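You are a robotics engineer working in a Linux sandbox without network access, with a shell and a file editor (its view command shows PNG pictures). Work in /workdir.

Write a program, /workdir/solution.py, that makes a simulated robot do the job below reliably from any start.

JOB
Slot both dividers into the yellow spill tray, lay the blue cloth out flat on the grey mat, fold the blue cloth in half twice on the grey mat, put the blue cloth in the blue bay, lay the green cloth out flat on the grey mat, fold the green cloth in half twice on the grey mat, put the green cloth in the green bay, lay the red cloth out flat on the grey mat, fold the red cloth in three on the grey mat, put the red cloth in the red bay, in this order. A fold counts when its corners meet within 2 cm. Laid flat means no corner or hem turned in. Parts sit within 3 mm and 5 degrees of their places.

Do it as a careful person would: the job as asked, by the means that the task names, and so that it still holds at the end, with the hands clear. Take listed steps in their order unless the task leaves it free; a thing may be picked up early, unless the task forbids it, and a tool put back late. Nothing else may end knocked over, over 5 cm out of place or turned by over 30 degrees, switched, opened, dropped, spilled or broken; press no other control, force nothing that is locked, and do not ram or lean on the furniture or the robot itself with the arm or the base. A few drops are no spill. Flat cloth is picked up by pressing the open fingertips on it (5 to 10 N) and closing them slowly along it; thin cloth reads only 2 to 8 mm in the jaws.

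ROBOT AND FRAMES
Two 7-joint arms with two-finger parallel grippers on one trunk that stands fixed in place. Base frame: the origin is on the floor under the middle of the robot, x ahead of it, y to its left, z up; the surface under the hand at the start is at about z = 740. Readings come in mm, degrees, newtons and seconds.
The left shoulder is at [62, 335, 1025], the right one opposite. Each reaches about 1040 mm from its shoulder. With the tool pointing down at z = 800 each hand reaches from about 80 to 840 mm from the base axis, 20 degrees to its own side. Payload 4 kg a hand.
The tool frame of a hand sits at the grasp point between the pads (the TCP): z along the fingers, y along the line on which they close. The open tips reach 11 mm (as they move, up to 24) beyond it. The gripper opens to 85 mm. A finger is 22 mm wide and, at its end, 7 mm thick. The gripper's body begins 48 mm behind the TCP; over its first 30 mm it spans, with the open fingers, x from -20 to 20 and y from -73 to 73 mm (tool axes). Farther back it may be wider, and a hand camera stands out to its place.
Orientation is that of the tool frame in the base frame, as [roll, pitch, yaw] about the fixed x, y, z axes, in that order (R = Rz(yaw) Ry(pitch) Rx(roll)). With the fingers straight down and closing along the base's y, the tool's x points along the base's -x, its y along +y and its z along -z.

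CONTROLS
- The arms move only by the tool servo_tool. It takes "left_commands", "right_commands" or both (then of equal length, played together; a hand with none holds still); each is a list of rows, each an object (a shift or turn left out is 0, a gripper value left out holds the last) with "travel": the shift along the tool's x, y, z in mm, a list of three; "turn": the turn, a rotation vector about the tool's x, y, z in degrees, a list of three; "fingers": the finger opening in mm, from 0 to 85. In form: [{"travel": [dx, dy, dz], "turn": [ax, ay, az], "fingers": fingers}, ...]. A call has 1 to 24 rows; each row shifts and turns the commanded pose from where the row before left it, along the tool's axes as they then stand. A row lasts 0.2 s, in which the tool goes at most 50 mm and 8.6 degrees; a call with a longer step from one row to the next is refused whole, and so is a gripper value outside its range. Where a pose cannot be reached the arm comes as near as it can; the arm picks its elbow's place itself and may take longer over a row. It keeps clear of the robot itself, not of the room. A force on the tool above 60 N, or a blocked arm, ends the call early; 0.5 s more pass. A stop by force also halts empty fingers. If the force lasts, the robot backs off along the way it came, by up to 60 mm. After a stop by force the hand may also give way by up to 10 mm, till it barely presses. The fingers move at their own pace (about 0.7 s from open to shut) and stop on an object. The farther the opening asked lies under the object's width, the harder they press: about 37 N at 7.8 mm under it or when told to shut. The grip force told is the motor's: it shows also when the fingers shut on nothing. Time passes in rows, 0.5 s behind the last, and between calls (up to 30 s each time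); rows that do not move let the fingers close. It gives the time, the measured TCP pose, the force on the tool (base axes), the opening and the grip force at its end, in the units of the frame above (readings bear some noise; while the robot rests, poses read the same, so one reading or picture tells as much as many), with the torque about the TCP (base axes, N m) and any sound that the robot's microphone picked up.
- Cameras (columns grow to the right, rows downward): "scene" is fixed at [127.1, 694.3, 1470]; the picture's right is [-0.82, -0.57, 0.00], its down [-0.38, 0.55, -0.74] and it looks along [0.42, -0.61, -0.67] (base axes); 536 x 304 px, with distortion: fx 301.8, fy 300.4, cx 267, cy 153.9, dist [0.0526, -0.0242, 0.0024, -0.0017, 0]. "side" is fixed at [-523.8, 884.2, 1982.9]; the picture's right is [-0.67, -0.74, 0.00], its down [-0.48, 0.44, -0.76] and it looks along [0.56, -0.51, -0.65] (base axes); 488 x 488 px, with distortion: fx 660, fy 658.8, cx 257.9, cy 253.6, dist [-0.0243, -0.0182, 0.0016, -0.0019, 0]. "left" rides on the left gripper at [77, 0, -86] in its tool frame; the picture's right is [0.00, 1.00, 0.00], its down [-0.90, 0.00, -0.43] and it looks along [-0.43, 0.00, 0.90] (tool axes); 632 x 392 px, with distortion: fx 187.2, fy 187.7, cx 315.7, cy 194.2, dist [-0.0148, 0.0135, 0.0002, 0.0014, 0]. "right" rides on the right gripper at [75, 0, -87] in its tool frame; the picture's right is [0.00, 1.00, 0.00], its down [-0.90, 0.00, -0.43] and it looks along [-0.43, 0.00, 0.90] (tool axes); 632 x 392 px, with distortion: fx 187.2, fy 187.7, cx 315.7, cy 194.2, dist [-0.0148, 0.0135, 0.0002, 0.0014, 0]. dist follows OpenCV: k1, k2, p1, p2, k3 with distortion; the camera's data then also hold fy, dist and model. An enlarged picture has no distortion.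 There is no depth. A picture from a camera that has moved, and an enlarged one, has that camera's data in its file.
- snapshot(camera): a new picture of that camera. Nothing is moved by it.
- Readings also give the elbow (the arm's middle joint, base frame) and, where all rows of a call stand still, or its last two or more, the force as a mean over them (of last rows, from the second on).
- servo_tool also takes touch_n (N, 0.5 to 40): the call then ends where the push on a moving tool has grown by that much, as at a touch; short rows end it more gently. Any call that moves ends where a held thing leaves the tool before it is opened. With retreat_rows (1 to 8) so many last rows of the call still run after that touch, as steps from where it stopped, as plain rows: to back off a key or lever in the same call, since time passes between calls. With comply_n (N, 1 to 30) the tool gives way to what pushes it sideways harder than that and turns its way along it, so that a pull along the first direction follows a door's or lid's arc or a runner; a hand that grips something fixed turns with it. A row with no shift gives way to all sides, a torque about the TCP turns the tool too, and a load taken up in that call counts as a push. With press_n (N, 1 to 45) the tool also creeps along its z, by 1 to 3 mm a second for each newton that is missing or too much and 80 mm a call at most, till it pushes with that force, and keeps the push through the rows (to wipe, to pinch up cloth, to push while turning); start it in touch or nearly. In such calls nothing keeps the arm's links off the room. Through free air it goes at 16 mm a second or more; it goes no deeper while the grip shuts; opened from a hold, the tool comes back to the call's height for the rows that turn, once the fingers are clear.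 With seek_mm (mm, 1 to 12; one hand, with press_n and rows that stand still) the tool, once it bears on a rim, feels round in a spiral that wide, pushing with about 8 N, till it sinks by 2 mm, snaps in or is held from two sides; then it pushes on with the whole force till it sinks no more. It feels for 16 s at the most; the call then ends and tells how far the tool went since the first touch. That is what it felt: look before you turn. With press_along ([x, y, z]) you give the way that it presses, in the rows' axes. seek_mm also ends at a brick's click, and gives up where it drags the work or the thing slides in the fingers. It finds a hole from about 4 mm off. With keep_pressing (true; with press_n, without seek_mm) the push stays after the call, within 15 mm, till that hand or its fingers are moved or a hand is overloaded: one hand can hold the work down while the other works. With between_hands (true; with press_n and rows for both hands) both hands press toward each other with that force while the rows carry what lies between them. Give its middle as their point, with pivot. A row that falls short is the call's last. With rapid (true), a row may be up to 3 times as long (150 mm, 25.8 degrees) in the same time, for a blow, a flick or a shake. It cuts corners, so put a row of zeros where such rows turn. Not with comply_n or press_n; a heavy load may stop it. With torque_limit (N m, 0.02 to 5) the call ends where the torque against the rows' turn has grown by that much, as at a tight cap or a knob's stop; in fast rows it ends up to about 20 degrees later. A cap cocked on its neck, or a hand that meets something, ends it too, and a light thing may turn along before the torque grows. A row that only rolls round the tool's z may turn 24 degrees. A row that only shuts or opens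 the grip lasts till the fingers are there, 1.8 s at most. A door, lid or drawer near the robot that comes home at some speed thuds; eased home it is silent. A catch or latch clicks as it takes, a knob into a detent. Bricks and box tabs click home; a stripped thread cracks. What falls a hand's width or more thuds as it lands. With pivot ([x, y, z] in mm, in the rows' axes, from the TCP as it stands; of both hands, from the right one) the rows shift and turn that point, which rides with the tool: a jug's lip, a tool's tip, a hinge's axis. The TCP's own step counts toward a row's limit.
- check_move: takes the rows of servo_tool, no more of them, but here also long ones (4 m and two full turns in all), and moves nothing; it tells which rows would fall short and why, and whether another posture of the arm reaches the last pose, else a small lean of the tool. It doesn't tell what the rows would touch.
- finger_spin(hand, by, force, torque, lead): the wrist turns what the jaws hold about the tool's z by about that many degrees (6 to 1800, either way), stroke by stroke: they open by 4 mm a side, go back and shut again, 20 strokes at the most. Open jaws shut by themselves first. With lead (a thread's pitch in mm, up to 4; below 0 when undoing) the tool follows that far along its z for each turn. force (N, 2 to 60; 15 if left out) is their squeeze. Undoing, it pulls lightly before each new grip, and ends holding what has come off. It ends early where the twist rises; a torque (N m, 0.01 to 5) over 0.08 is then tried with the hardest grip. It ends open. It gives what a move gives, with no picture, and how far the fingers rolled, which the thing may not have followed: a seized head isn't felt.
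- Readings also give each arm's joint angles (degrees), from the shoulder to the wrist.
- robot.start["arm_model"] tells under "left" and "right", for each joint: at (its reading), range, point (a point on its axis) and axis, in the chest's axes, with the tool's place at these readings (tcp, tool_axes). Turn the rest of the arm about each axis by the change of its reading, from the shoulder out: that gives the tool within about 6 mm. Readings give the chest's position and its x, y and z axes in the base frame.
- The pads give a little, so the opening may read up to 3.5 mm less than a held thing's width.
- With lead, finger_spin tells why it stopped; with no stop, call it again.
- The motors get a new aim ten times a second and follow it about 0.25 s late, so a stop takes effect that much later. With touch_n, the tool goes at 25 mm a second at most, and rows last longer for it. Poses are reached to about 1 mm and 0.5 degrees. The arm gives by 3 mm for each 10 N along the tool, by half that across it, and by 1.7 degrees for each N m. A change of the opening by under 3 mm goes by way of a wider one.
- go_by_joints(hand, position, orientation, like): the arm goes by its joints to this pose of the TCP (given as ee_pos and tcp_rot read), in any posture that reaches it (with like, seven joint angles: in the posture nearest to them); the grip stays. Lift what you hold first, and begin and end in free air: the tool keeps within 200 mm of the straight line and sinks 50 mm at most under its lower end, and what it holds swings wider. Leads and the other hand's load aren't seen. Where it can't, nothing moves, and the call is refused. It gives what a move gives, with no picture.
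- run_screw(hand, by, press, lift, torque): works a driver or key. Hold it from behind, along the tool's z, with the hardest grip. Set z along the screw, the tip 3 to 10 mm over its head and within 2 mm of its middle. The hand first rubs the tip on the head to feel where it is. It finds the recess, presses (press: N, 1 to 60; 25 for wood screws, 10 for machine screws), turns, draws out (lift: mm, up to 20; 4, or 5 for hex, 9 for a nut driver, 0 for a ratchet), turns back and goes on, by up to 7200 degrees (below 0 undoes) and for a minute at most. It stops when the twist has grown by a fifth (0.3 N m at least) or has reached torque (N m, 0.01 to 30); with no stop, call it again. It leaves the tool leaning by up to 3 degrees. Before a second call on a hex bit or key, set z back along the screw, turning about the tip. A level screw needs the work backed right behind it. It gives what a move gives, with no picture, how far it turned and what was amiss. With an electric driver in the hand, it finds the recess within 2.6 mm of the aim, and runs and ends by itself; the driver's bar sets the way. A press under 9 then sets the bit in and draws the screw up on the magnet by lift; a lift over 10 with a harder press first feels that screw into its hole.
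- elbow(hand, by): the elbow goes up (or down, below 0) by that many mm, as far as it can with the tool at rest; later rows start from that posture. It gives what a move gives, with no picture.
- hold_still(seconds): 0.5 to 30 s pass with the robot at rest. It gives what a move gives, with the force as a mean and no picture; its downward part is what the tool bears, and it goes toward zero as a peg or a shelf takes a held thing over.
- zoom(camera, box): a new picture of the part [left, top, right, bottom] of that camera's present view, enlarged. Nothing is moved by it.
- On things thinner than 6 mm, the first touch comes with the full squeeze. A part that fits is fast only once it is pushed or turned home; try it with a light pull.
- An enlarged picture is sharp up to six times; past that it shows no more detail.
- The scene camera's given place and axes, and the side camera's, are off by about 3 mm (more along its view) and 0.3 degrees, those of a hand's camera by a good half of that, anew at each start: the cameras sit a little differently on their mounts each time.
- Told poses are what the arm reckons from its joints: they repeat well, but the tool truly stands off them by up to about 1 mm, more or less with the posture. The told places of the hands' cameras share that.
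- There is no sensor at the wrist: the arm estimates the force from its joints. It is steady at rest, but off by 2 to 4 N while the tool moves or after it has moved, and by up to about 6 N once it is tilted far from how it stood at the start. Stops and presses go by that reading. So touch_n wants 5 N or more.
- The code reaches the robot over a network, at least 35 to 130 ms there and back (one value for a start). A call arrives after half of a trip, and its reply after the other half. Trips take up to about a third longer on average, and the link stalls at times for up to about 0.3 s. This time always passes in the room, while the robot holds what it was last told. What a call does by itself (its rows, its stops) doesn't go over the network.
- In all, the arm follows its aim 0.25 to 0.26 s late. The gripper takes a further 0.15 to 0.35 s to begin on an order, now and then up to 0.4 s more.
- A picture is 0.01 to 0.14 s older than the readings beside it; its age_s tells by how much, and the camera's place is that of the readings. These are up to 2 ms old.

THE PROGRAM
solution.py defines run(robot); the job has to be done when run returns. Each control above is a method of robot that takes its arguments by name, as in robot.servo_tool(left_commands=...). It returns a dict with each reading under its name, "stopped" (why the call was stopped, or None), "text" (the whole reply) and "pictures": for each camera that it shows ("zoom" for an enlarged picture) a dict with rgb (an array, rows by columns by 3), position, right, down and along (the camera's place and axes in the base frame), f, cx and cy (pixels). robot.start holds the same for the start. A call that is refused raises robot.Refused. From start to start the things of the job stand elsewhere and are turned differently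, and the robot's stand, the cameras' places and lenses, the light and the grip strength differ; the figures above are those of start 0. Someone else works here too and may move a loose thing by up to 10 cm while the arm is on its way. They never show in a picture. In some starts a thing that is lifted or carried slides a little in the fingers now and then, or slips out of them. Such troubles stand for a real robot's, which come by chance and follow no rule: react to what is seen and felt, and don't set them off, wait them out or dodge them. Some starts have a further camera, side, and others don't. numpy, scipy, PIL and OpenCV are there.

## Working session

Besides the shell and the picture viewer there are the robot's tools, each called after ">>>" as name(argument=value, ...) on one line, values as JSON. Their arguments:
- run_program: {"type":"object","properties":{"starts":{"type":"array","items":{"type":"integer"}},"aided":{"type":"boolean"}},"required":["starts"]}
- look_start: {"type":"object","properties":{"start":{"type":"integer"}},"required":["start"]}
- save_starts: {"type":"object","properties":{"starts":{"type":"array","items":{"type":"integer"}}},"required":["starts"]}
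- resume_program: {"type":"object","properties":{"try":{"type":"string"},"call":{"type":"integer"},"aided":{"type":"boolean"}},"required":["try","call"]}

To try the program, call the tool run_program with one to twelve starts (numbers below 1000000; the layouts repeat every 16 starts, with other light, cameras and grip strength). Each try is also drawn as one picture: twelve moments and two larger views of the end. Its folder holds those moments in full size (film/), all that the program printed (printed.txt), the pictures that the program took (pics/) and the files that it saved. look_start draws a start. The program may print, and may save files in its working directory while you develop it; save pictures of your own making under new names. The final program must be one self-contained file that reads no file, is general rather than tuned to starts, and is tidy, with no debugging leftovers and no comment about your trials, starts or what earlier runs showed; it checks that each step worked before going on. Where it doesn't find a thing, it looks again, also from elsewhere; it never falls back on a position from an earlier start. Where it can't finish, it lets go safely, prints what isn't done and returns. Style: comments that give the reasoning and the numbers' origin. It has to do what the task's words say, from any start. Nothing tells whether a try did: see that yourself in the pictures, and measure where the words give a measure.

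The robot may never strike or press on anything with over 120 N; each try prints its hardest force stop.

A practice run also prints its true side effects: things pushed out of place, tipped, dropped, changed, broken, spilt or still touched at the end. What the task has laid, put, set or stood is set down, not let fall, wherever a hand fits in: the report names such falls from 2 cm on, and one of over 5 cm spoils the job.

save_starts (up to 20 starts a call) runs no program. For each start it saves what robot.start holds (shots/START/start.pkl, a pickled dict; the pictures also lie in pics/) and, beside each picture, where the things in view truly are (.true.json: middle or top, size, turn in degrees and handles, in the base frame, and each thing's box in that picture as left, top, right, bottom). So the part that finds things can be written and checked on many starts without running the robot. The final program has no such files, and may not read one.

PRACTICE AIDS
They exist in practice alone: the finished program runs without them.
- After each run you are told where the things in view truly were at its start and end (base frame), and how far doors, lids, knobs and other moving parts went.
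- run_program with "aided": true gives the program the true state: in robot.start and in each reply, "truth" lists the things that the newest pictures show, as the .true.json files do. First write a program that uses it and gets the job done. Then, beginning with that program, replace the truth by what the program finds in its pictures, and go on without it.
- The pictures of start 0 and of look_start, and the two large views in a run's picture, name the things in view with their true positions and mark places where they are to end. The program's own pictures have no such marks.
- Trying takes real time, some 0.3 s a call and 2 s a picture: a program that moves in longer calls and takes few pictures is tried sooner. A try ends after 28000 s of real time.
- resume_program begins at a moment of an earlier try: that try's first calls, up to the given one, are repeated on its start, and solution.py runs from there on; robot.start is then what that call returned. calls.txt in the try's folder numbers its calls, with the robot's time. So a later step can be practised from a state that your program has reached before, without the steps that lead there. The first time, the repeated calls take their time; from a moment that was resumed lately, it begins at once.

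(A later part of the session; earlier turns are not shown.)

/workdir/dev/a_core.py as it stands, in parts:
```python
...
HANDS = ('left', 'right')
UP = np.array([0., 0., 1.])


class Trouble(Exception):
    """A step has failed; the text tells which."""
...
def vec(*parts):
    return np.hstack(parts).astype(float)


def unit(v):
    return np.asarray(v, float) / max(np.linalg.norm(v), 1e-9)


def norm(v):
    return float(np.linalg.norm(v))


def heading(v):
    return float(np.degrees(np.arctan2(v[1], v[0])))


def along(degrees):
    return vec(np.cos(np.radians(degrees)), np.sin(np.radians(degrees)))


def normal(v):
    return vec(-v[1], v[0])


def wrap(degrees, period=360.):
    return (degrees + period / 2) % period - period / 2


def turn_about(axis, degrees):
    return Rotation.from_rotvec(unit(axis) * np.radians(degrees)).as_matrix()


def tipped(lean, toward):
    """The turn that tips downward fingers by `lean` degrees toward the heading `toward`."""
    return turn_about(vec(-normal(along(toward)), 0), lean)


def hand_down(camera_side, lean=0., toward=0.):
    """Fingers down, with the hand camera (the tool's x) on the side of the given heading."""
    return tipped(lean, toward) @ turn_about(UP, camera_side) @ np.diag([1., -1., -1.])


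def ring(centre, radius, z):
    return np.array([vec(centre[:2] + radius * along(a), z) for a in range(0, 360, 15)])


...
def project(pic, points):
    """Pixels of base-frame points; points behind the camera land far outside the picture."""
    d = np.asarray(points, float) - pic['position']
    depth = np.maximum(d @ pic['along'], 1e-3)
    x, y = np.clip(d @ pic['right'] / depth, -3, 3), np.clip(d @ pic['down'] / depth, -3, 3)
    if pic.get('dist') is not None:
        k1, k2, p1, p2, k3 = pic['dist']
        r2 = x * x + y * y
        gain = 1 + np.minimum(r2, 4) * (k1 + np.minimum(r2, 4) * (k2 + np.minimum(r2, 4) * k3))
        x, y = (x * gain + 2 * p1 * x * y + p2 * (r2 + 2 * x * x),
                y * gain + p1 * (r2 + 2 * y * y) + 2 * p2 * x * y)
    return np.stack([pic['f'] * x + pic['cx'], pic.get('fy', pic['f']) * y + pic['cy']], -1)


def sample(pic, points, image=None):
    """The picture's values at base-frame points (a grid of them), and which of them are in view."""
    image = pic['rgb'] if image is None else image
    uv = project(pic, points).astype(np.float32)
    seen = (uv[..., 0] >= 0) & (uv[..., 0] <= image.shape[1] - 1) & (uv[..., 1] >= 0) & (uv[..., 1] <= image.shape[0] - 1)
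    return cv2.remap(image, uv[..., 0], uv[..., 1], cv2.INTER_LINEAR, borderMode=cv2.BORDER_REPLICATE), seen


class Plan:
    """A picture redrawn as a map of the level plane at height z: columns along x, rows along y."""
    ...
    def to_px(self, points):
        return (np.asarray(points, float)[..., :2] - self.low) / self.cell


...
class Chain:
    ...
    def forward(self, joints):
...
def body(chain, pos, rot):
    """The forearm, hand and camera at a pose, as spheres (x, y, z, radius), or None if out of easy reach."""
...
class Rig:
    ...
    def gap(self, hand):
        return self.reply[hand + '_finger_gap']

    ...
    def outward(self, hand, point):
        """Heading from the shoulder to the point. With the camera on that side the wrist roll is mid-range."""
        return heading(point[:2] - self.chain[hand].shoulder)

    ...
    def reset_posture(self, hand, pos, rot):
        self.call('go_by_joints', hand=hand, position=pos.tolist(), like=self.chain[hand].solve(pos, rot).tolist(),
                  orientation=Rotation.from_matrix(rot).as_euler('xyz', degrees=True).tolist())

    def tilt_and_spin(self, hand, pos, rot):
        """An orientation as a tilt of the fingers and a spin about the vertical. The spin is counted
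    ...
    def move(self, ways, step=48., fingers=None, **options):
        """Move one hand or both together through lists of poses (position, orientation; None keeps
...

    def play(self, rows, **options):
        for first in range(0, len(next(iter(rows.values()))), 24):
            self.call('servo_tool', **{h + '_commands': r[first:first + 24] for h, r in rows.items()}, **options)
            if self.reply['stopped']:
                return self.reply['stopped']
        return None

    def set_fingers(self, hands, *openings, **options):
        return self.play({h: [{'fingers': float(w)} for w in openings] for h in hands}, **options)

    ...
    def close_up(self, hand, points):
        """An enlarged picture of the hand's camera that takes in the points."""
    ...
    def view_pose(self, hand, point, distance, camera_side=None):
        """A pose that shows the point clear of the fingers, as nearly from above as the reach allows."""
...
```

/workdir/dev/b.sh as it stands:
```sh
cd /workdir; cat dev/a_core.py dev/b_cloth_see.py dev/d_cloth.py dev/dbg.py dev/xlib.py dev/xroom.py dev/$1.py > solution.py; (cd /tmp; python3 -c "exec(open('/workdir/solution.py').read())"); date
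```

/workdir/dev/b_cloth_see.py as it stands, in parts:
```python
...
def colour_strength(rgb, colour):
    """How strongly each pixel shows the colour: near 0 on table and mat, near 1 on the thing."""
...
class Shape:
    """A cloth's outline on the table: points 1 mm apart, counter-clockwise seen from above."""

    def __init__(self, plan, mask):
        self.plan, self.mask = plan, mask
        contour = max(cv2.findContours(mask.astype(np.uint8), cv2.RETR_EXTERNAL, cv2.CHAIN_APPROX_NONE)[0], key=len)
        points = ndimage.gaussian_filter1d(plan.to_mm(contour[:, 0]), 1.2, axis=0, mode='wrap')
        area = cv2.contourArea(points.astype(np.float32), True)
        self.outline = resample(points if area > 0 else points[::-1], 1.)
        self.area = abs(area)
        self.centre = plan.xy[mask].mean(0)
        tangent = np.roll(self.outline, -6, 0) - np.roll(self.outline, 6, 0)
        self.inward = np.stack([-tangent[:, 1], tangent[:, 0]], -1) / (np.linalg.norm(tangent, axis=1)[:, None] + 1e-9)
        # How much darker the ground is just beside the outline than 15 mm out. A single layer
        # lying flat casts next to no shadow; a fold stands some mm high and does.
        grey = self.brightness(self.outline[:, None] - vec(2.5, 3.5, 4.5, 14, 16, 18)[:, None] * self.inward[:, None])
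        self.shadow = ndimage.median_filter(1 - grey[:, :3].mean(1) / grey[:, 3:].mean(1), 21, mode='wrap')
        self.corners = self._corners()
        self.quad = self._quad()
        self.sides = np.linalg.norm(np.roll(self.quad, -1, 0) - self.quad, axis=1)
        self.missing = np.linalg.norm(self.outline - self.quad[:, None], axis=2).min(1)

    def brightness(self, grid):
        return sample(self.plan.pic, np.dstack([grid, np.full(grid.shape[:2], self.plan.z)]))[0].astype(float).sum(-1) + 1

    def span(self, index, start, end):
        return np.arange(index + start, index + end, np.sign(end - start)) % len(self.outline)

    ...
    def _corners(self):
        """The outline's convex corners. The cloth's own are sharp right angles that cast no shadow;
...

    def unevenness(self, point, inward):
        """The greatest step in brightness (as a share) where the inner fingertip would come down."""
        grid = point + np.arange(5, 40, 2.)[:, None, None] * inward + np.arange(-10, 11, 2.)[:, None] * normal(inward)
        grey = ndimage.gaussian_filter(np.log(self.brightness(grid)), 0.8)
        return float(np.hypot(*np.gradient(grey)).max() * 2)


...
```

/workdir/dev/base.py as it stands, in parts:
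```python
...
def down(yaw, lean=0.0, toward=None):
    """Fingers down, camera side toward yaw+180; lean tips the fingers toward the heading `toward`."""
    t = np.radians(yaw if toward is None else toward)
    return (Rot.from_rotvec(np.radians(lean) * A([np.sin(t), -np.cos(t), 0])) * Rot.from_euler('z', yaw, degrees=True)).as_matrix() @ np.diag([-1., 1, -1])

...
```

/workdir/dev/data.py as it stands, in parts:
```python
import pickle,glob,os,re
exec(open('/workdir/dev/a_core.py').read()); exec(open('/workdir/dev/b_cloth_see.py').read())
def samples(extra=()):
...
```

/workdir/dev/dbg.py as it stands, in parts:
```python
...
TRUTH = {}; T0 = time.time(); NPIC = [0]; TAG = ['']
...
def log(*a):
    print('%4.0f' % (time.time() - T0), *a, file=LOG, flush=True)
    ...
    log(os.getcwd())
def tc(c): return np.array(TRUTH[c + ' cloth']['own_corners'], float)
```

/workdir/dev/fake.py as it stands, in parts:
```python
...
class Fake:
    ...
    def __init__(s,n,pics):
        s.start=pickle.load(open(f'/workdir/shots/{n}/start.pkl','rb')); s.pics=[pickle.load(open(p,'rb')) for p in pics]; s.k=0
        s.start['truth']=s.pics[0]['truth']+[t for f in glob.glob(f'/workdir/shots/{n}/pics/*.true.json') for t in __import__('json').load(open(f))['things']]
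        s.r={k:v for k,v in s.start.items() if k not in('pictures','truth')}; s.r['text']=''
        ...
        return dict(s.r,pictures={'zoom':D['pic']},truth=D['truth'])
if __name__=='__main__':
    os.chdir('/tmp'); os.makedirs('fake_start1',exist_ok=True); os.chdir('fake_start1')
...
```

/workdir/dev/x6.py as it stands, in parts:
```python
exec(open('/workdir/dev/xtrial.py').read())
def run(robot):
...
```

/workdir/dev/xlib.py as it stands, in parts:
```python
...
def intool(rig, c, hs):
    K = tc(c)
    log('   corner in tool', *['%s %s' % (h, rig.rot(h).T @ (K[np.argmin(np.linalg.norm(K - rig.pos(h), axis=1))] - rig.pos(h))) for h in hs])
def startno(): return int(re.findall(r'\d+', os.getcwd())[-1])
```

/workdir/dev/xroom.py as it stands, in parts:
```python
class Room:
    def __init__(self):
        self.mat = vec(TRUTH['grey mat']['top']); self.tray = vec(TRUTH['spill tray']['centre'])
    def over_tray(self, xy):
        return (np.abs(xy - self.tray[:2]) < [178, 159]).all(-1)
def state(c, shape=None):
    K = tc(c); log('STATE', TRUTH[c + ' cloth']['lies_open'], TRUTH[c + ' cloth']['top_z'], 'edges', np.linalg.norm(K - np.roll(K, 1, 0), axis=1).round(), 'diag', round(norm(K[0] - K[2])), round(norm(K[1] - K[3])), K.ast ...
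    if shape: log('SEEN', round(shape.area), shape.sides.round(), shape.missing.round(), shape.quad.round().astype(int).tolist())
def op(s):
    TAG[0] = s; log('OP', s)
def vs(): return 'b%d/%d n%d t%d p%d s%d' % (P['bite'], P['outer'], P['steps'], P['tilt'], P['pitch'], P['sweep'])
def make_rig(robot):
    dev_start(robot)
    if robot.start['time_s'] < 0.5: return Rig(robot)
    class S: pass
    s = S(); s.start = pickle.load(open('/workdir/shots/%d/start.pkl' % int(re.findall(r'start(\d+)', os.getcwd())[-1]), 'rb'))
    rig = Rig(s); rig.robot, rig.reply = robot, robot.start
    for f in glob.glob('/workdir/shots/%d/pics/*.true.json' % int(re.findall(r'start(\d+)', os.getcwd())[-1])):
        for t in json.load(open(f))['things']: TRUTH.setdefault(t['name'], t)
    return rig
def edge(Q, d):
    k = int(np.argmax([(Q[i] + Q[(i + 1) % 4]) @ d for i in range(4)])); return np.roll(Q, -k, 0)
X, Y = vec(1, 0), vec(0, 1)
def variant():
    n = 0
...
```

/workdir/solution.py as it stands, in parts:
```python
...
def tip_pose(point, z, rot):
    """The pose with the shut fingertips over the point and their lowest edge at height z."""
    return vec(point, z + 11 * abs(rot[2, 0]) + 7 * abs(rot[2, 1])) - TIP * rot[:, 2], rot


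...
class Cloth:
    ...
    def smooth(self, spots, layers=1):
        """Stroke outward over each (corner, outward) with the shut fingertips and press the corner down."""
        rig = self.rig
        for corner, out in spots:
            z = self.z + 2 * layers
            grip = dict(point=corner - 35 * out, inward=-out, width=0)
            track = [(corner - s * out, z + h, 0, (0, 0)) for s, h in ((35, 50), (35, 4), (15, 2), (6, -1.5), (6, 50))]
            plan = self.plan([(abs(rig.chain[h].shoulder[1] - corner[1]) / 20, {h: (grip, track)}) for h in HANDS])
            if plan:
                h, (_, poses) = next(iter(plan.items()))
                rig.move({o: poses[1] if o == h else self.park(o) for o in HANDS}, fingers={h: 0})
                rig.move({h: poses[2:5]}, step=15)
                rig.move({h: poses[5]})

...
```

View /tmp/m.png

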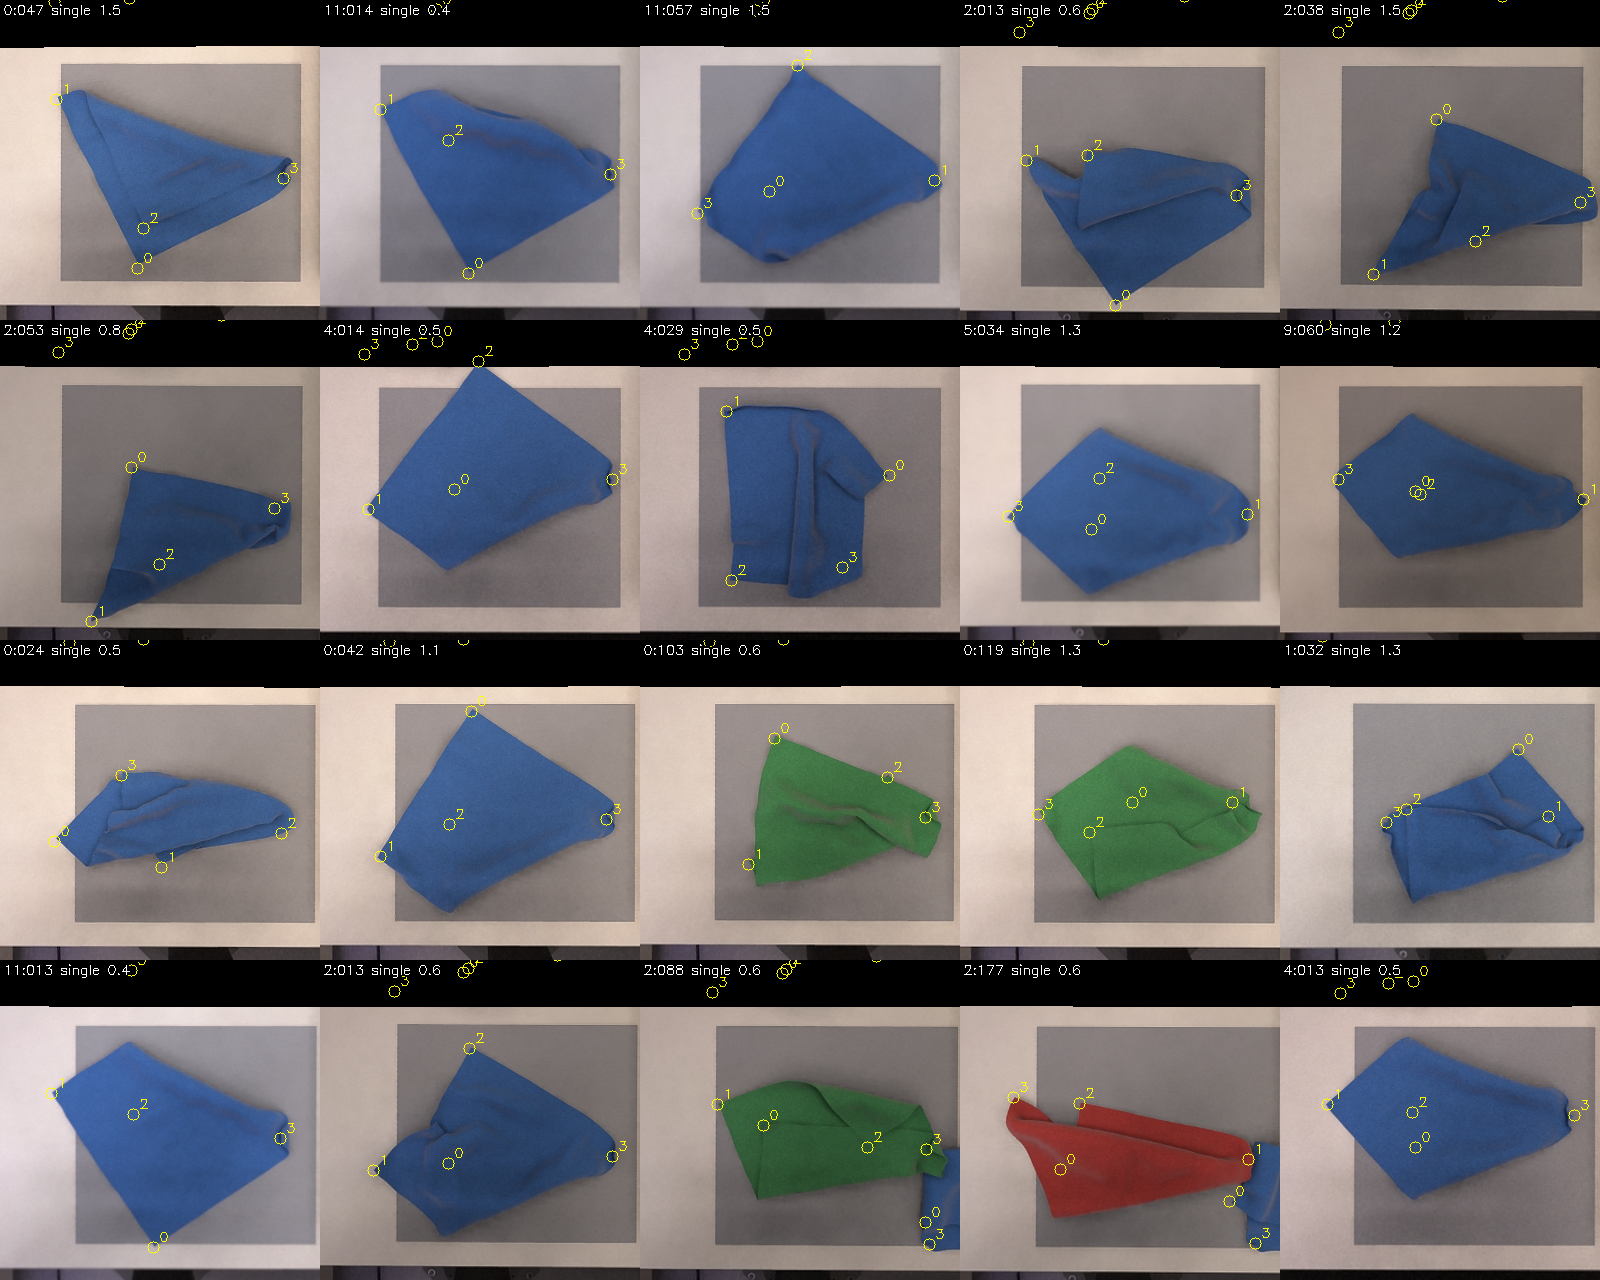

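```bash
cd /workdir; cp dev/d_cloth.py dev/old_d_cloth.py; python3 - <<'E'
s=open('dev/b_cloth_see.py').read()
s=s.replace('''    def __init__(self, plan, mask):
        self.plan, self.mask = plan, mask
''','''    def __init__(self, plan, mask, mat):
        self.plan, self.mask = plan, mask
''')
a=s.index("        # How much darker the ground"); b=s.index("        self.corners = self._corners()")
s=s[:a]+"        self.shadow = self._shadow(mat)\n"+s[b:]
s=s.replace('''    def span(self, index''','''    def _shadow(self, mat):
        """How much darker the ground is just beside the outline than 15 mm out. A single layer
        lying flat casts next to no shadow; a fold stands some mm high and does."""
        off_mat = (np.abs(self.plan.xy - mat[:2]) - MAT / 2).max(-1)
        grey = self.plan.rgb.astype(float).sum(-1) + 1
        free = self.plan.seen & (ndimage.distance_transform_edt(~self.mask) * self.plan.cell > 12)
        inside, outside = (grey[free & (np.abs(off_mat - d) < 4)] for d in (-9, 9))
        darker = np.median(inside) / np.median(outside) if min(len(inside), len(outside)) > 200 else 1.
        grid = self.outline[:, None] - vec(2.5, 3.5, 4.5, 14, 16, 18)[:, None] * self.inward[:, None]
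        off_mat = (np.abs(grid - mat[:2]) - MAT / 2).max(-1)
        grey = self.brightness(grid) / np.where(off_mat < 0, darker, 1)
        shadow = 1 - grey[:, :3].mean(1) / np.median(grey[:, 3:], axis=1)
        # At the mat's border the ground's own brightness is in doubt.
        shadow[(np.abs(off_mat[:, [1, 4]]) < 4).any(1)] = 0.04
        return ndimage.median_filter(shadow, 21, mode='wrap')

    def span(self, index''')
a=s.index("    def unevenness"); 
s=s[:a]+'''    def edge(self, direction):
        """The quad's corners, beginning with the two of the side that faces this way."""
        return np.roll(self.quad, -int(np.argmax((self.quad + np.roll(self.quad, -1, 0)) @ direction)), 0)


def find_cloth(pic, colour, centre, mat, keep_out=None):
    """The largest patch of the colour round the centre, or None. keep_out masks places by their xy."""
    plan = Plan(pic, centre[:2] - 300, centre[:2] + 300, centre[2], 0.5)
    strength = sample(pic, np.dstack([plan.xy, np.full(plan.seen.shape, plan.z)]), colour_strength(pic['rgb'], colour))[0]
    mask = (strength > 0.42) & plan.seen
    if keep_out is not None:
        mask &= ~keep_out(plan.xy)
    mask = cv2.morphologyEx(mask.astype(np.uint8), cv2.MORPH_CLOSE, np.ones((5, 5)))
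    labels, count = ndimage.label(ndimage.binary_fill_holes(mask))
    if not count:
        return None
    sizes = np.bincount(labels.ravel())[1:] * plan.cell ** 2
    # Even a tight heap covers a tenth of the cloth's area.
    return Shape(plan, labels == sizes.argmax() + 1, mat) if sizes.max() > 3000 else None
'''
s=s.replace("        self.corners = self._corners()","        self.whole = plan.seen[ndimage.binary_dilation(mask, iterations=3)].all()\n        self.corners = self._corners()")
open('dev/b_cloth_see.py','w').write(s)

s=open('dev/a_core.py').read()
s=s.replace("UP = np.array([0., 0., 1.])\n","X, Y, UP = np.array([1., 0.]), np.array([0., 1.]), np.array([0., 0., 1.])\nMAT = np.array([300., 330.])\n")
open('dev/a_core.py','w').write(s)
E
cat > dev/d_cloth.py <<'E'


# ---------------------------------------------------------------- handling cloth

TIP = 24.  # The shut fingertips end this far beyond the TCP.
P = dict(bite=30., bite2=34., push=1., flop=0., side2=24., tilt=3., force=7., apex=0.75, clear=7., press=1.)


def tip_pose(point, z, rot):
    """The pose with the shut fingertips over the point and their lowest edge at height z."""
    return vec(point, z + 11 * abs(rot[2, 0]) + 7 * abs(rot[2, 1])) - TIP * rot[:, 2], rot


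class Grip:
    """A pinch square to an edge: the outer finger comes down beside the cloth, the inner one `bite`
    mm inside it. The plain pinch draws the top layer toward the edge. In the pinned one the inner
    finger stays put while the outer one shoves all layers into the jaws, and the rest lies still."""

    def __init__(self, edge, inward, bite=30., pinned=False, outside=None, lean_cost=0.5):
        self.inward, self.bite, self.lean_cost = inward, bite, lean_cost
        self.width = bite + (outside if outside is not None else 6 if pinned else 10)
        self.first = edge + (bite - self.width / 2) * inward
        self.point = edge + bite * inward if pinned else self.first
        # Tilted just enough to bring the outer finger down onto the table.
        self.tilt = P['tilt'] if pinned else 2.


class Cloth:
    def __init__(self, rig, room, colour, size):
        self.rig, self.room, self.colour, self.size = rig, room, colour, vec(size)
        self.mat, self.z = room.mat[:2], room.mat[2]
        self.place = room.cloths[colour]

    # -- looking

    def look(self, radius=195., height=1., hand='left', in_tray=False):
        rig = self.rig
        for _ in range(3):
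            centre = vec(self.place, self.z + height)
            self.room.present(hand, rig.view_pose(hand, centre, 400, 0))
            pic = rig.close_up(hand, ring(centre, radius, self.z))
            shape = find_cloth(pic, self.colour, centre, self.mat, None if in_tray else self.room.over_tray)
            if shape is not None:
                self.place = (shape.outline.min(0) + shape.outline.max(0)) / 2
                if shape.whole:
                    return shape
            radius = max(radius + 40, 195)
        raise Trouble('the %s cloth is not to be seen' % self.colour)

    # -- planning and doing one move of the cloth

    def ways(self, hand, grip, track):
        """All ways in which the hand can take the grip and follow the track of (place, height over
        the mat, swing about the vertical): a list of (cost, poses, bodies)."""
        rig, found = self.rig, []
        # The hand leans only about the closing line, so that both fingers touch.
        for side, lean in itertools.product((90, -90), (0, 8, -8, 16, -16, 24, -24, 32, -32)):
            spin = heading(grip.inward) + side
            rot = tipped(grip.tilt, heading(grip.inward)) @ hand_down(spin, lean, spin)
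            poses, cost, swung = [tip_pose(grip.point, self.z, rot)], grip.lean_cost * abs(lean), 0
            bodies = [body(rig.chain[hand], *poses[0])]
            for xy, height, swing in track:
                if bodies[-1] is None:
                    break
                for extra in (0, 8, -8, 16, -16, 24, -24):
                    pose = tip_pose(xy, self.z + height, tipped(extra, rig.outward(hand, xy)) @ turn_about(UP, swing) @ rot)
                    spheres = body(rig.chain[hand], *pose)
                    if spheres is not None:
                        break
                # The wrist must not have to go round the other way, which would wring the cloth.
                wrung = abs(rig.tilt_and_spin(hand, *pose)[3] - rig.tilt_and_spin(hand, *poses[-1])[3] - swing + swung) > 120
                poses.append(pose)
                bodies.append(None if wrung else spheres)
                cost, swung = cost + 0.15 * abs(extra), swing
            if bodies[-1] is not None:
                found.append((cost, poses, bodies))
        return found

    def plan(self, choices):
        """The best of the choices, each (cost, {hand: (grip, track)}, anything), as
        ({hand: (grip, poses)}, anything); or None."""
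        best, least = None, np.inf
        for cost, jobs, note in sorted(choices, key=lambda c: c[0]):
            if cost >= least:
                break
            for ways in itertools.product(*(self.ways(h, *job) for h, job in jobs.items())):
                total = cost + sum(w[0] for w in ways)
                if total >= least:
                    continue
                room = min(map(clearance, ways[0][2], ways[1][2])) if len(ways) == 2 else 50
                total += max(30 - room, 0)
                if room > 15 and total < least:
                    best, least = ({h: (jobs[h][0], w[1]) for h, w in zip(jobs, ways)}, note), total
        return best

    def pinch(self, jobs):
        rig = self.rig
        widths = {h: grip.width for h, (grip, _) in jobs.items()}
        shoves = {h: vec(grip.point - grip.first, 0) for h, (grip, _) in jobs.items()}
        ways = {h: [(poses[0][0] - shoves[h] + z * UP, poses[0][1]) for z in (75, 1)] for h, (_, poses) in jobs.items()}
        rig.move({h: ways.get(h) or self.room.park(h) for h in HANDS}, fingers=widths)
        if all(norm((rig.pos(h) - ways[h][1][0])[:2]) < 8 for h in jobs):
            # The push must have built up before the fingers begin to close.
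            rig.play({h: [{'fingers': float(w)}] * 8 for h, w in widths.items()}, press_n=P['force'])
            count = int(max(widths.values()) // 4)
            rig.play({h: [{'fingers': float(f), 'travel': (rig.rot(h).T @ shoves[h] / count).tolist()}
                          for f in np.linspace(w, 0, count + 1)[1:]] + [{'fingers': 0.}] for h, w in widths.items()}, press_n=P['force'])
            # Empty jaws read 0.1 mm or less, a single hem 1.6 or more.
            if all(rig.gap(h) > 0.5 for h in jobs):
                return True
            rig.set_fingers(jobs, 30)
        rig.move({h: (rig.pos(h) + 70 * UP, None) for h in jobs})
        return False

    def carry(self, jobs, step):
        """Follow the tracks to their ends even if a hand loses its hold, so that nothing is let fall."""
        self.rig.follow({h: poses[1:] for h, (_, poses) in jobs.items()}, step)

    def let_go(self, jobs, ahead, layers):
        """Open the jaws, so that the held hem falls forward. It keeps some of its crease, so the
        trailing finger then passes over it, too high to drag the cloth, and presses it down."""
        rig, ways = self.rig, {}
        for h, (grip, poses) in jobs.items():
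            pos, rot = poses[-1]
            low = pos[2] - tip_pose(pos[:2], self.z, rot)[0][2]
            ways[h] = [(pos + vec(s * ahead, z - low), rot) for s, z in (
                (8, 2 * layers + P['clear']), (grip.bite + 17, 2 * layers + P['clear'] - 2), (grip.bite + 18, layers + P['press'] - 2), (grip.bite + 18, 75))]
        rig.set_fingers(jobs, 40)
        rig.move({h: way[:3] for h, way in ways.items()}, step=12)
        rig.move({h: way[3] for h, way in ways.items()})

    # -- laying out

    def drag_out(self, point, inward):
        """Lift the cloth by one place till it hangs free, and trail it across the mat."""
        x, choices = np.clip(self.mat[0], 400, 450), []
        for turned, (hand, side) in itertools.product((0, 45, -45, 90), (('left', 1), ('right', -1))):
            direction = along(heading(inward) + turned)
            grip = Grip(point - 22 * direction, direction, 44, outside=0)
            swing = wrap(-90 - heading(direction), 180)
            path = ((330, norm(self.size)), (20, 90), (-120, 8)) if side > 0 else ((-190, norm(self.size) + 10), (60, 100), (200, 8))
            track = [(point, 150, 0)] + [(vec(x, self.mat[1] + y), z, swing) for y, z in path]
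            choices.append((abs(turned) / 3 + 40 * (side < 0), {hand: (grip, track)}, None))
        plan = self.plan(choices)
        if plan is None:
            return False
        if self.pinch(plan[0]):
            self.carry(plan[0], 42)
            self.rig.set_fingers(plan[0], 40)
            self.rig.move({h: (self.rig.pos(h) + 75 * UP, None) for h in plan[0]})
            self.place = self.mat + 45 * Y
        return True

    def lay(self, grips, spacing, hem):
        """Lift the cloth by two places of a hem, the first at a corner and the second `spacing` mm
        along it, and trail it onto the mat. `hem` is the hem's length if both are at corners."""
        choices = []
        for ahead, pair in itertools.product((X, -Y), (grips, grips[::-1])):
            swing = wrap(heading(ahead) + 90 - heading(pair[0].point - pair[1].point))
            # The mat is longer along y, and so the cloth is to lie.
            wide, deep = self.size[::-1] if ahead[0] else self.size
            if abs(swing) > 135 or (hem and hem != wide):
                continue
            across = 0 if hem else (wide / 2 - 14 - spacing / 2) * (1 if pair[0] is grips[0] else -1)
            hang = (self.size.sum() - hem if hem else np.hypot(self.size.max(), self.size.max() - spacing)) - 20
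            back, end = (185 if ahead[0] else 260), deep / 2 - grips[0].bite + 3
            jobs = {}
            for h, grip, side in zip(HANDS, pair, (1, -1)):
                line = self.mat + (across + side * (spacing / 2 + 1)) * normal(ahead)
                jobs[h] = grip, [(grip.point, 140, 0)] + [(line + s * ahead, z, swing) for s, z in (
                    (-back, hang + 30), (20 - back, hang - 5), (end - 70, 50), (end - 30, 20), (end, 5))]
            choices.append((0.1 * abs(swing) + (0 if ahead[0] else 20), jobs, ahead))
        plan = self.plan(choices)
        if plan is None:
            return False
        if self.pinch(plan[0]):
            self.carry(plan[0], 42)
            self.let_go(*plan, 1)
            self.place = self.mat
        return True

    def hem_length(self, length):
        return self.size[np.abs(self.size - length).argmin()]

    def hems(self, shape):
        """The pairs of grips on a hem that the outline offers: (merit, grips, spacing, hem)."""
        found, count = [], len(shape.outline)
        if shape.area > 0.85 * self.size.prod():
            for k in range(4):
                a, b = shape.quad[k], shape.quad[(k + 1) % 4]
                e, hem = unit(b - a), self.hem_length(shape.sides[k] + 6)
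                beside = np.abs((shape.outline - a) @ normal(e)) < 5
                flaws = shape.missing[k] + shape.missing[(k + 1) % 4] + abs(shape.sides[k] - hem) + 100 * np.mean(shape.shadow[beside])
                points = [shape.outline[np.linalg.norm(shape.outline - p, axis=1).argmin()] for p in (a + 15 * e, b - 15 * e)]
                found.append((450 - 4 * flaws, [Grip(p, normal(e)) for p in points], norm(points[0] - points[1]), hem))
        own = [c for c in shape.corners if c['doubt'] < 1.8]
        for corner, way in itertools.product(own, (-1, 1)):
            def grips(distance):
                at = (corner['index'] + way * np.array([14, int(distance)])) % count
                line = shape.outline[shape.span(corner['index'], 14 * way, int(distance) * way)]
                return [Grip(shape.outline[i], shape.inward[i]) for i in at], np.linalg.norm(np.diff(line[::12], axis=0), axis=1).mean() * len(line) / 12
            for other in own:
                distance = (other['index'] - corner['index']) * way % count
                hem = self.hem_length(distance + 6)
                if abs(distance - hem) < 24 and corner['hems'][way] > distance - 25:
                    found.append((420 - 70 * (corner['doubt'] + other['doubt']), *grips(distance - 14), hem))
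            for distance in range(min(corner['hems'][way] - 10, 235), 100, -30):
                found.append((distance + 50 - 100 * max(corner['doubt'], 0.6), *grips(distance), None))
        return sorted(found, key=lambda f: -f[0])

    def flaws(self, shape):
        """By how many mm the outline departs from the flat cloth's: (along its sides, at each corner)."""
        quad = shape.edge(X)
        sides = np.linalg.norm(np.roll(quad, -1, 0) - quad, axis=1)
        return np.abs(sides - self.size[[1, 0, 1, 0]]).max(), shape.missing

    def on_mat(self, shape):
        return (np.abs(shape.outline - self.mat) < MAT / 2 + 2).all()

    def smooth(self, spots):
        """Stroke outward over each (corner, outward) with the shut fingertips and press the corner down."""
        rig = self.rig
        for corner, out in spots:
            grip = Grip(corner - 45 * out, -out, 0, outside=0)
            track = [(corner - s * out, z, 0) for s, z in ((45, 60), (45, 5), (18, 5), (7, 0), (7, 60))]
            plan = self.plan([(abs(rig.chain[h].shoulder[1] - corner[1]) / 20, {h: (grip, track)}, h) for h in HANDS])
            if plan:
                hand = plan[1]
                poses = plan[0][hand][1]
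                rig.move({h: poses[1] if h == hand else self.room.park(h) for h in HANDS}, fingers={hand: 0})
                rig.move({hand: poses[2:]}, step=20)

    def lay_flat(self):
        smoothed, dragged = False, False
        for _ in range(12):
            shape = self.look()
            sides, corners = self.flaws(shape)
            if sides < 14 and self.on_mat(shape) and shape.area > 0.92 * self.size.prod():
                if sides < 9 and corners.max() < 9:
                    return shape
                if not smoothed:
                    self.smooth([(q, unit(q - shape.centre)) for q, m in zip(shape.quad, corners) if m > 6])
                    smoothed = True
                    continue
            smoothed = False
            # Dragging by one corner again and again rolls the cloth up, so after it any hem will do.
            hems = [h for h in self.hems(shape) if h[0] > (-50 if dragged else 50)]
            dragged = not any(self.lay(*h[1:]) for h in hems[:8])
            if dragged:
                for corner in sorted(shape.corners, key=lambda c: c['doubt']):
                    inward = unit(corner['sides'][1] + corner['sides'][-1])
                    if self.drag_out(corner['tip'] + 18 * inward, inward):
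                        break
        raise Trouble('the %s cloth does not lie flat' % self.colour)

    # -- folding and stowing

    def fold(self, a, b, to_a, to_b, layers, double=False):
        """Take the edge a-b (the cloth lies to its left) over to to_a-to_b, where `layers` will then lie."""
        e, to_e = unit(b - a), unit(to_b - to_a)
        swing, reach = wrap(heading(to_e) - heading(e)), norm(to_a + to_b - a - b) / 2
        spread = norm(b - a) / 2 - (P['side2'] if double else 14)
        jobs = []
        for offset in (-spread, spread):
            edge = (a + b) / 2 + offset * e
            # Of two layers, a leaning finger lets the lower hem slip through; at the crease (far side) that does no harm.
            grip = Grip(edge, normal(e), P['bite2'] if double else P['bite'], pinned=double or P['push'], lean_cost=3 if double and offset * e[0] < 0 else 0.5)
            end = (to_a + to_b) / 2 + offset * to_e - (grip.bite + P['flop']) * normal(to_e)
            low = 2 * layers + 4
            jobs.append((grip, [(grip.point + share * (end - grip.point), z, swing * share)
                                for share, z in ((0.08, 30), (0.5, P['apex'] * reach / 2), (0.9, low + 22), (1, low))]))
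        plan = self.plan([(0, dict(zip(order, jobs)), normal(to_e)) for order in (HANDS, HANDS[::-1])])
        if plan is None or not self.pinch(plan[0]):
            return False
        self.carry(plan[0], 25)
        self.let_go(*plan, layers)
        return True

    def stow(self, a, b, length, bay, aheads):
        """Lift the folded cloth by the middle of the edge a-b and trail it into its bay, the same side up."""
        choices, inward = [], normal(unit(b - a))
        grip = Grip((a + b) / 2, inward, 44, pinned=True, lean_cost=3)
        hang, floor = length - grip.bite, bay[2] - self.z
        for ahead in aheads:
            swing = wrap(heading(ahead) - heading(-inward))
            end, tail = bay[:2] + (length / 2 - grip.bite + 5) * ahead, bay[:2] - (length / 2 + 8) * ahead
            track = [(grip.point + 0.3 * hang * inward, 0.7 * hang, 0), (grip.point + 0.8 * hang * inward, hang + 65, 0),
                     (tail, hang + 65, swing), (tail, floor + hang + 5, swing)]
            track += [(end - hang * s * ahead, floor + 8 + hang * z, swing) for s, z in ((0.75, 0.85), (0.3, 0.4), (0, 0))]
            choices.append((0.1 * abs(swing), {'right': (grip, track)}, None))
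        plan = self.plan(choices)
        if plan is None or not self.pinch(plan[0]):
            return False
        self.carry(plan[0], 30)
        self.rig.set_fingers(plan[0], 40)
        self.rig.move({'right': (self.rig.pos('right') + 90 * UP, None)}, step=30)
        self.place = bay[:2]
        return True
E
python3 - <<'E'
s=open('/workdir/dev/a_core.py').read()
s=s.replace('''    def play(self, rows, **options):''','''    def follow(self, ways, step):
        """Like move, but after a stop the hands go on from the leg on which they stand."""
        for _ in range(3):
            hand = next(iter(ways))
            points = np.array([self.pos(hand)] + [pos for pos, _ in ways[hand]])
            if not self.move(ways, step):
                return
            detours = (np.linalg.norm(points[:-1] - self.pos(hand), axis=1) + np.linalg.norm(points[1:] - self.pos(hand), axis=1)
                       - np.linalg.norm(np.diff(points, axis=0), axis=1))
            ways = {h: way[int(detours.argmin()):] for h, way in ways.items()}

    def play(self, rows, **options):''')
open('/workdir/dev/a_core.py','w').write(s)
s=open('/workdir/dev/xroom.py').read()
a=s.index("class Room"); b=s.index("    def over_tray")
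s='''class Room:
    def __init__(self, rig):
        self.rig = rig
        self.mat = vec(TRUTH['grey mat']['top']); self.tray = vec(TRUTH['spill tray']['centre'])
        self.cloths = {c: vec(TRUTH[c + ' cloth']['centre'])[:2] for c in ('blue', 'green', 'red')}
    def park(self, hand):
        return vec(420, self.mat[1] + (340 if hand == 'left' else -380), self.mat[2] + 220), hand_down(0)
    def present(self, hand, pose):
        rig = self.rig
        poses = {h: pose if h == hand else self.park(h) for h in HANDS}
        rig.move(poses, fingers=85)
        for h in HANDS:
            if abs(rig.reply[h + '_joint angles'][2]) > 25:
                rig.reset_posture(h, *poses[h])
'''+s[b:]
s=s.replace("def vs(): return 'b%d/%d n%d t%d p%d s%d' % (P['bite'], P['outer'], P['steps'], P['tilt'], P['pitch'], P['sweep'])\n","")
s=s.replace("def edge(Q, d):\n    k = int(np.argmax([(Q[i] + Q[(i + 1) % 4]) @ d for i in range(4)])); return np.roll(Q, -k, 0)\nX, Y = vec(1, 0), vec(0, 1)\n","")
s+='''
SIZES = {'blue': (258, 258), 'green': (258, 258), 'red': (258, 291)}
def hook(cls, name, before=None, after=None):
    f = getattr(cls, name)
    def g(self, *a, **k):
        if before: before(self, *a, **k)
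        r = f(self, *a, **k)
        if after: after(self, r, *a, **k)
        return r
    setattr(cls, name, g)
hook(Cloth, 'look', after=lambda s, r, *a, **k: state(s.colour, r))
hook(Cloth, 'plan', after=lambda s, r, *a: log('PLAN', r and [(h, round(np.degrees(np.arccos(-p[0][1][2, 2])))) for h, (g, p) in r[0].items()]))
hook(Cloth, 'lay', before=lambda s, g, d, hem: op('lay%d%s' % (d, 'W' if hem else '')))
hook(Cloth, 'drag_out', before=lambda s, *a: op('single'))
hook(Cloth, 'smooth', before=lambda s, a: op('smooth%d' % len(a)))
hook(Cloth, 'carry', after=lambda s, r, jobs, step: intool(s.rig, s.colour, list(jobs)))
'''
open('/workdir/dev/xroom.py','w').write(s)
E
cat > dev/x9.py <<'E'
def run(robot):
    rig = make_rig(robot); room = Room(rig)
    rng = np.random.default_rng(startno())
    for h in HANDS: rig.reset_posture(h, *room.park(h))
    for c in ('blue', 'green', 'red'):
        C = Cloth(rig, room, c, SIZES[c])
        s = C.lay_flat()
        def attempt(name, f, s, **k):
            for t in range(3):
                P.update(push=rng.integers(2), tilt=rng.choice([2.5, 4]), bite2=rng.choice([34, 40]))
                op(name + ' p%d t%d b%d' % (P['push'], P['tilt'], P['bite2'])); ok = f(s); s = C.look(**(k if ok else {}))
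                if ok: break
            return s
        if c != 'red':
            def f1(s): Q = s.edge(X); return C.fold(Q[0], Q[1], Q[3], Q[2], 2)
            s = attempt('fold1', f1, s, radius=170, height=3)
            def f2(s): Q = s.edge(-Y); return C.fold(Q[0], Q[1], Q[3], Q[2], 4, True)
            s = attempt('fold2', f2, s, radius=150, height=5)
            def f3(s): Q = s.edge(-Y); return C.stow(Q[0], Q[1], norm(Q[2] - Q[1]), vec(TRUTH[c + ' bay']['top']), [-Y, X, -X, Y])
        else:
            def f1(s): Q = s.edge(Y); return C.fold(Q[0], Q[1], Q[0] + .64 * (Q[3] - Q[0]), Q[1] + .64 * (Q[2] - Q[1]), 2)
            s = attempt('third1', f1, s, radius=170, height=3)
            def f2(s): Q = s.edge(-Y); return C.fold(Q[0], Q[1], Q[3], Q[2], 3)
            s = attempt('third2', f2, s, radius=170, height=4)
            def f3(s): Q = s.edge(X); return C.stow(Q[0], Q[1], norm(Q[2] - Q[1]), vec(TRUTH[c + ' bay']['top']), [X, -X])
        attempt('stow', f3, s, hand='right', in_tray=True, radius=150, height=8)
E
bash dev/b.sh x9
cat > /tmp/c2.py <<'E'
import sys,time; sys.path.insert(0,'/workdir/dev')
import pickle,glob,re,json
exec(open('/workdir/dev/a_core.py').read()); exec(open('/workdir/dev/b_cloth_see.py').read()); exec(open('/workdir/dev/d_cloth.py').read())
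SIZES = {'blue': (258, 258), 'green': (258, 258), 'red': (258, 291)}
def item(f):
    D=pickle.load(open(f,'rb')); p=D['pic']; n=int(re.findall(r'start(\d+)',f)[0])%16
    mat=[t for g in glob.glob(f'/workdir/shots/{n}/pics/*.true.json') for t in json.load(open(g))['things'] if t['name']=='grey mat'][0]['top']
    ray=p['along']+p['right']*(316-p['cx'])/p['f']+p['down']*(196-p['cy'])/p['f']; c=p['position']+ray*(742-p['position'][2])/ray[2]
    ts=[t for t in D['truth'] if 'own_corners' in t]; t=min(ts,key=lambda t:norm(vec(t['centre'])-c)); col=t['name'].split()[0]
    class R: pass
    r=R(); r.mat=vec(mat); r.cloths={col:c[:2]}
    return D,t,Cloth(None,r,col,SIZES[col]),find_cloth(p,col,c,r.mat,lambda xy:(np.abs(xy-r.mat[:2]-[30,-350])<[178,159]).all(-1))
if __name__=='__main__':
    ims=[]
    for f in sys.argv[1:]:
        t0=time.time(); D,t,C,s=item(f); H=C.hems(s); dt=time.time()-t0
        im=s.plan.rgb.copy()
        for k,(m,g,sp,hem) in enumerate(H[:1]):
            a,b=[tuple(s.plan.to_px(x.point).astype(int).tolist()) for x in g]
            cv2.line(im,a,b,(255,255,0),3); cv2.circle(im,a,14,(255,255,0),3)
        for K in t['own_corners']: cv2.circle(im,tuple(s.plan.to_px(K).astype(int).tolist()),8,(255,255,255),-1)
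        im=cv2.resize(np.ascontiguousarray(im[160:-160,160:-160].transpose(1,0,2)[::-1,::-1,::-1]),(260,260),interpolation=cv2.INTER_AREA)
        cv2.putText(im,('%d %s'%(H[0][0],H[0][3]) if H else '-')+' '+' '.join('%.1f'%d for d in sorted(c['doubt'] for c in s.corners)[:3]),(3,14),0,.45,(0,0,0),1); ims.append(im)
    while len(ims)%6: ims.append(ims[0]*0)
    cv2.imwrite('/tmp/m.png',np.vstack([np.hstack(ims[i:i+6]) for i in range(0,len(ims),6)])); print(dt)
E
python3 - <<'E'
import glob,re,subprocess
fs=[]
for d in sorted(glob.glob('/workdir/runs/009*')+glob.glob('/workdir/runs/010*')):
    L=[l for l in open(d+'/log.txt') if ' zoom ' in l]
    for a,b in zip(L,L[1:]):
        if 'single' in b and 'single' not in a: fs.append(d+'/p%03d.pkl'%int(re.search(r'#(\d+)',b)[1]))
subprocess.run(['python3','/tmp/c2.py']+fs)
E
```

```text
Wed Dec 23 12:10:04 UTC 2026
0.7296514511108398
```

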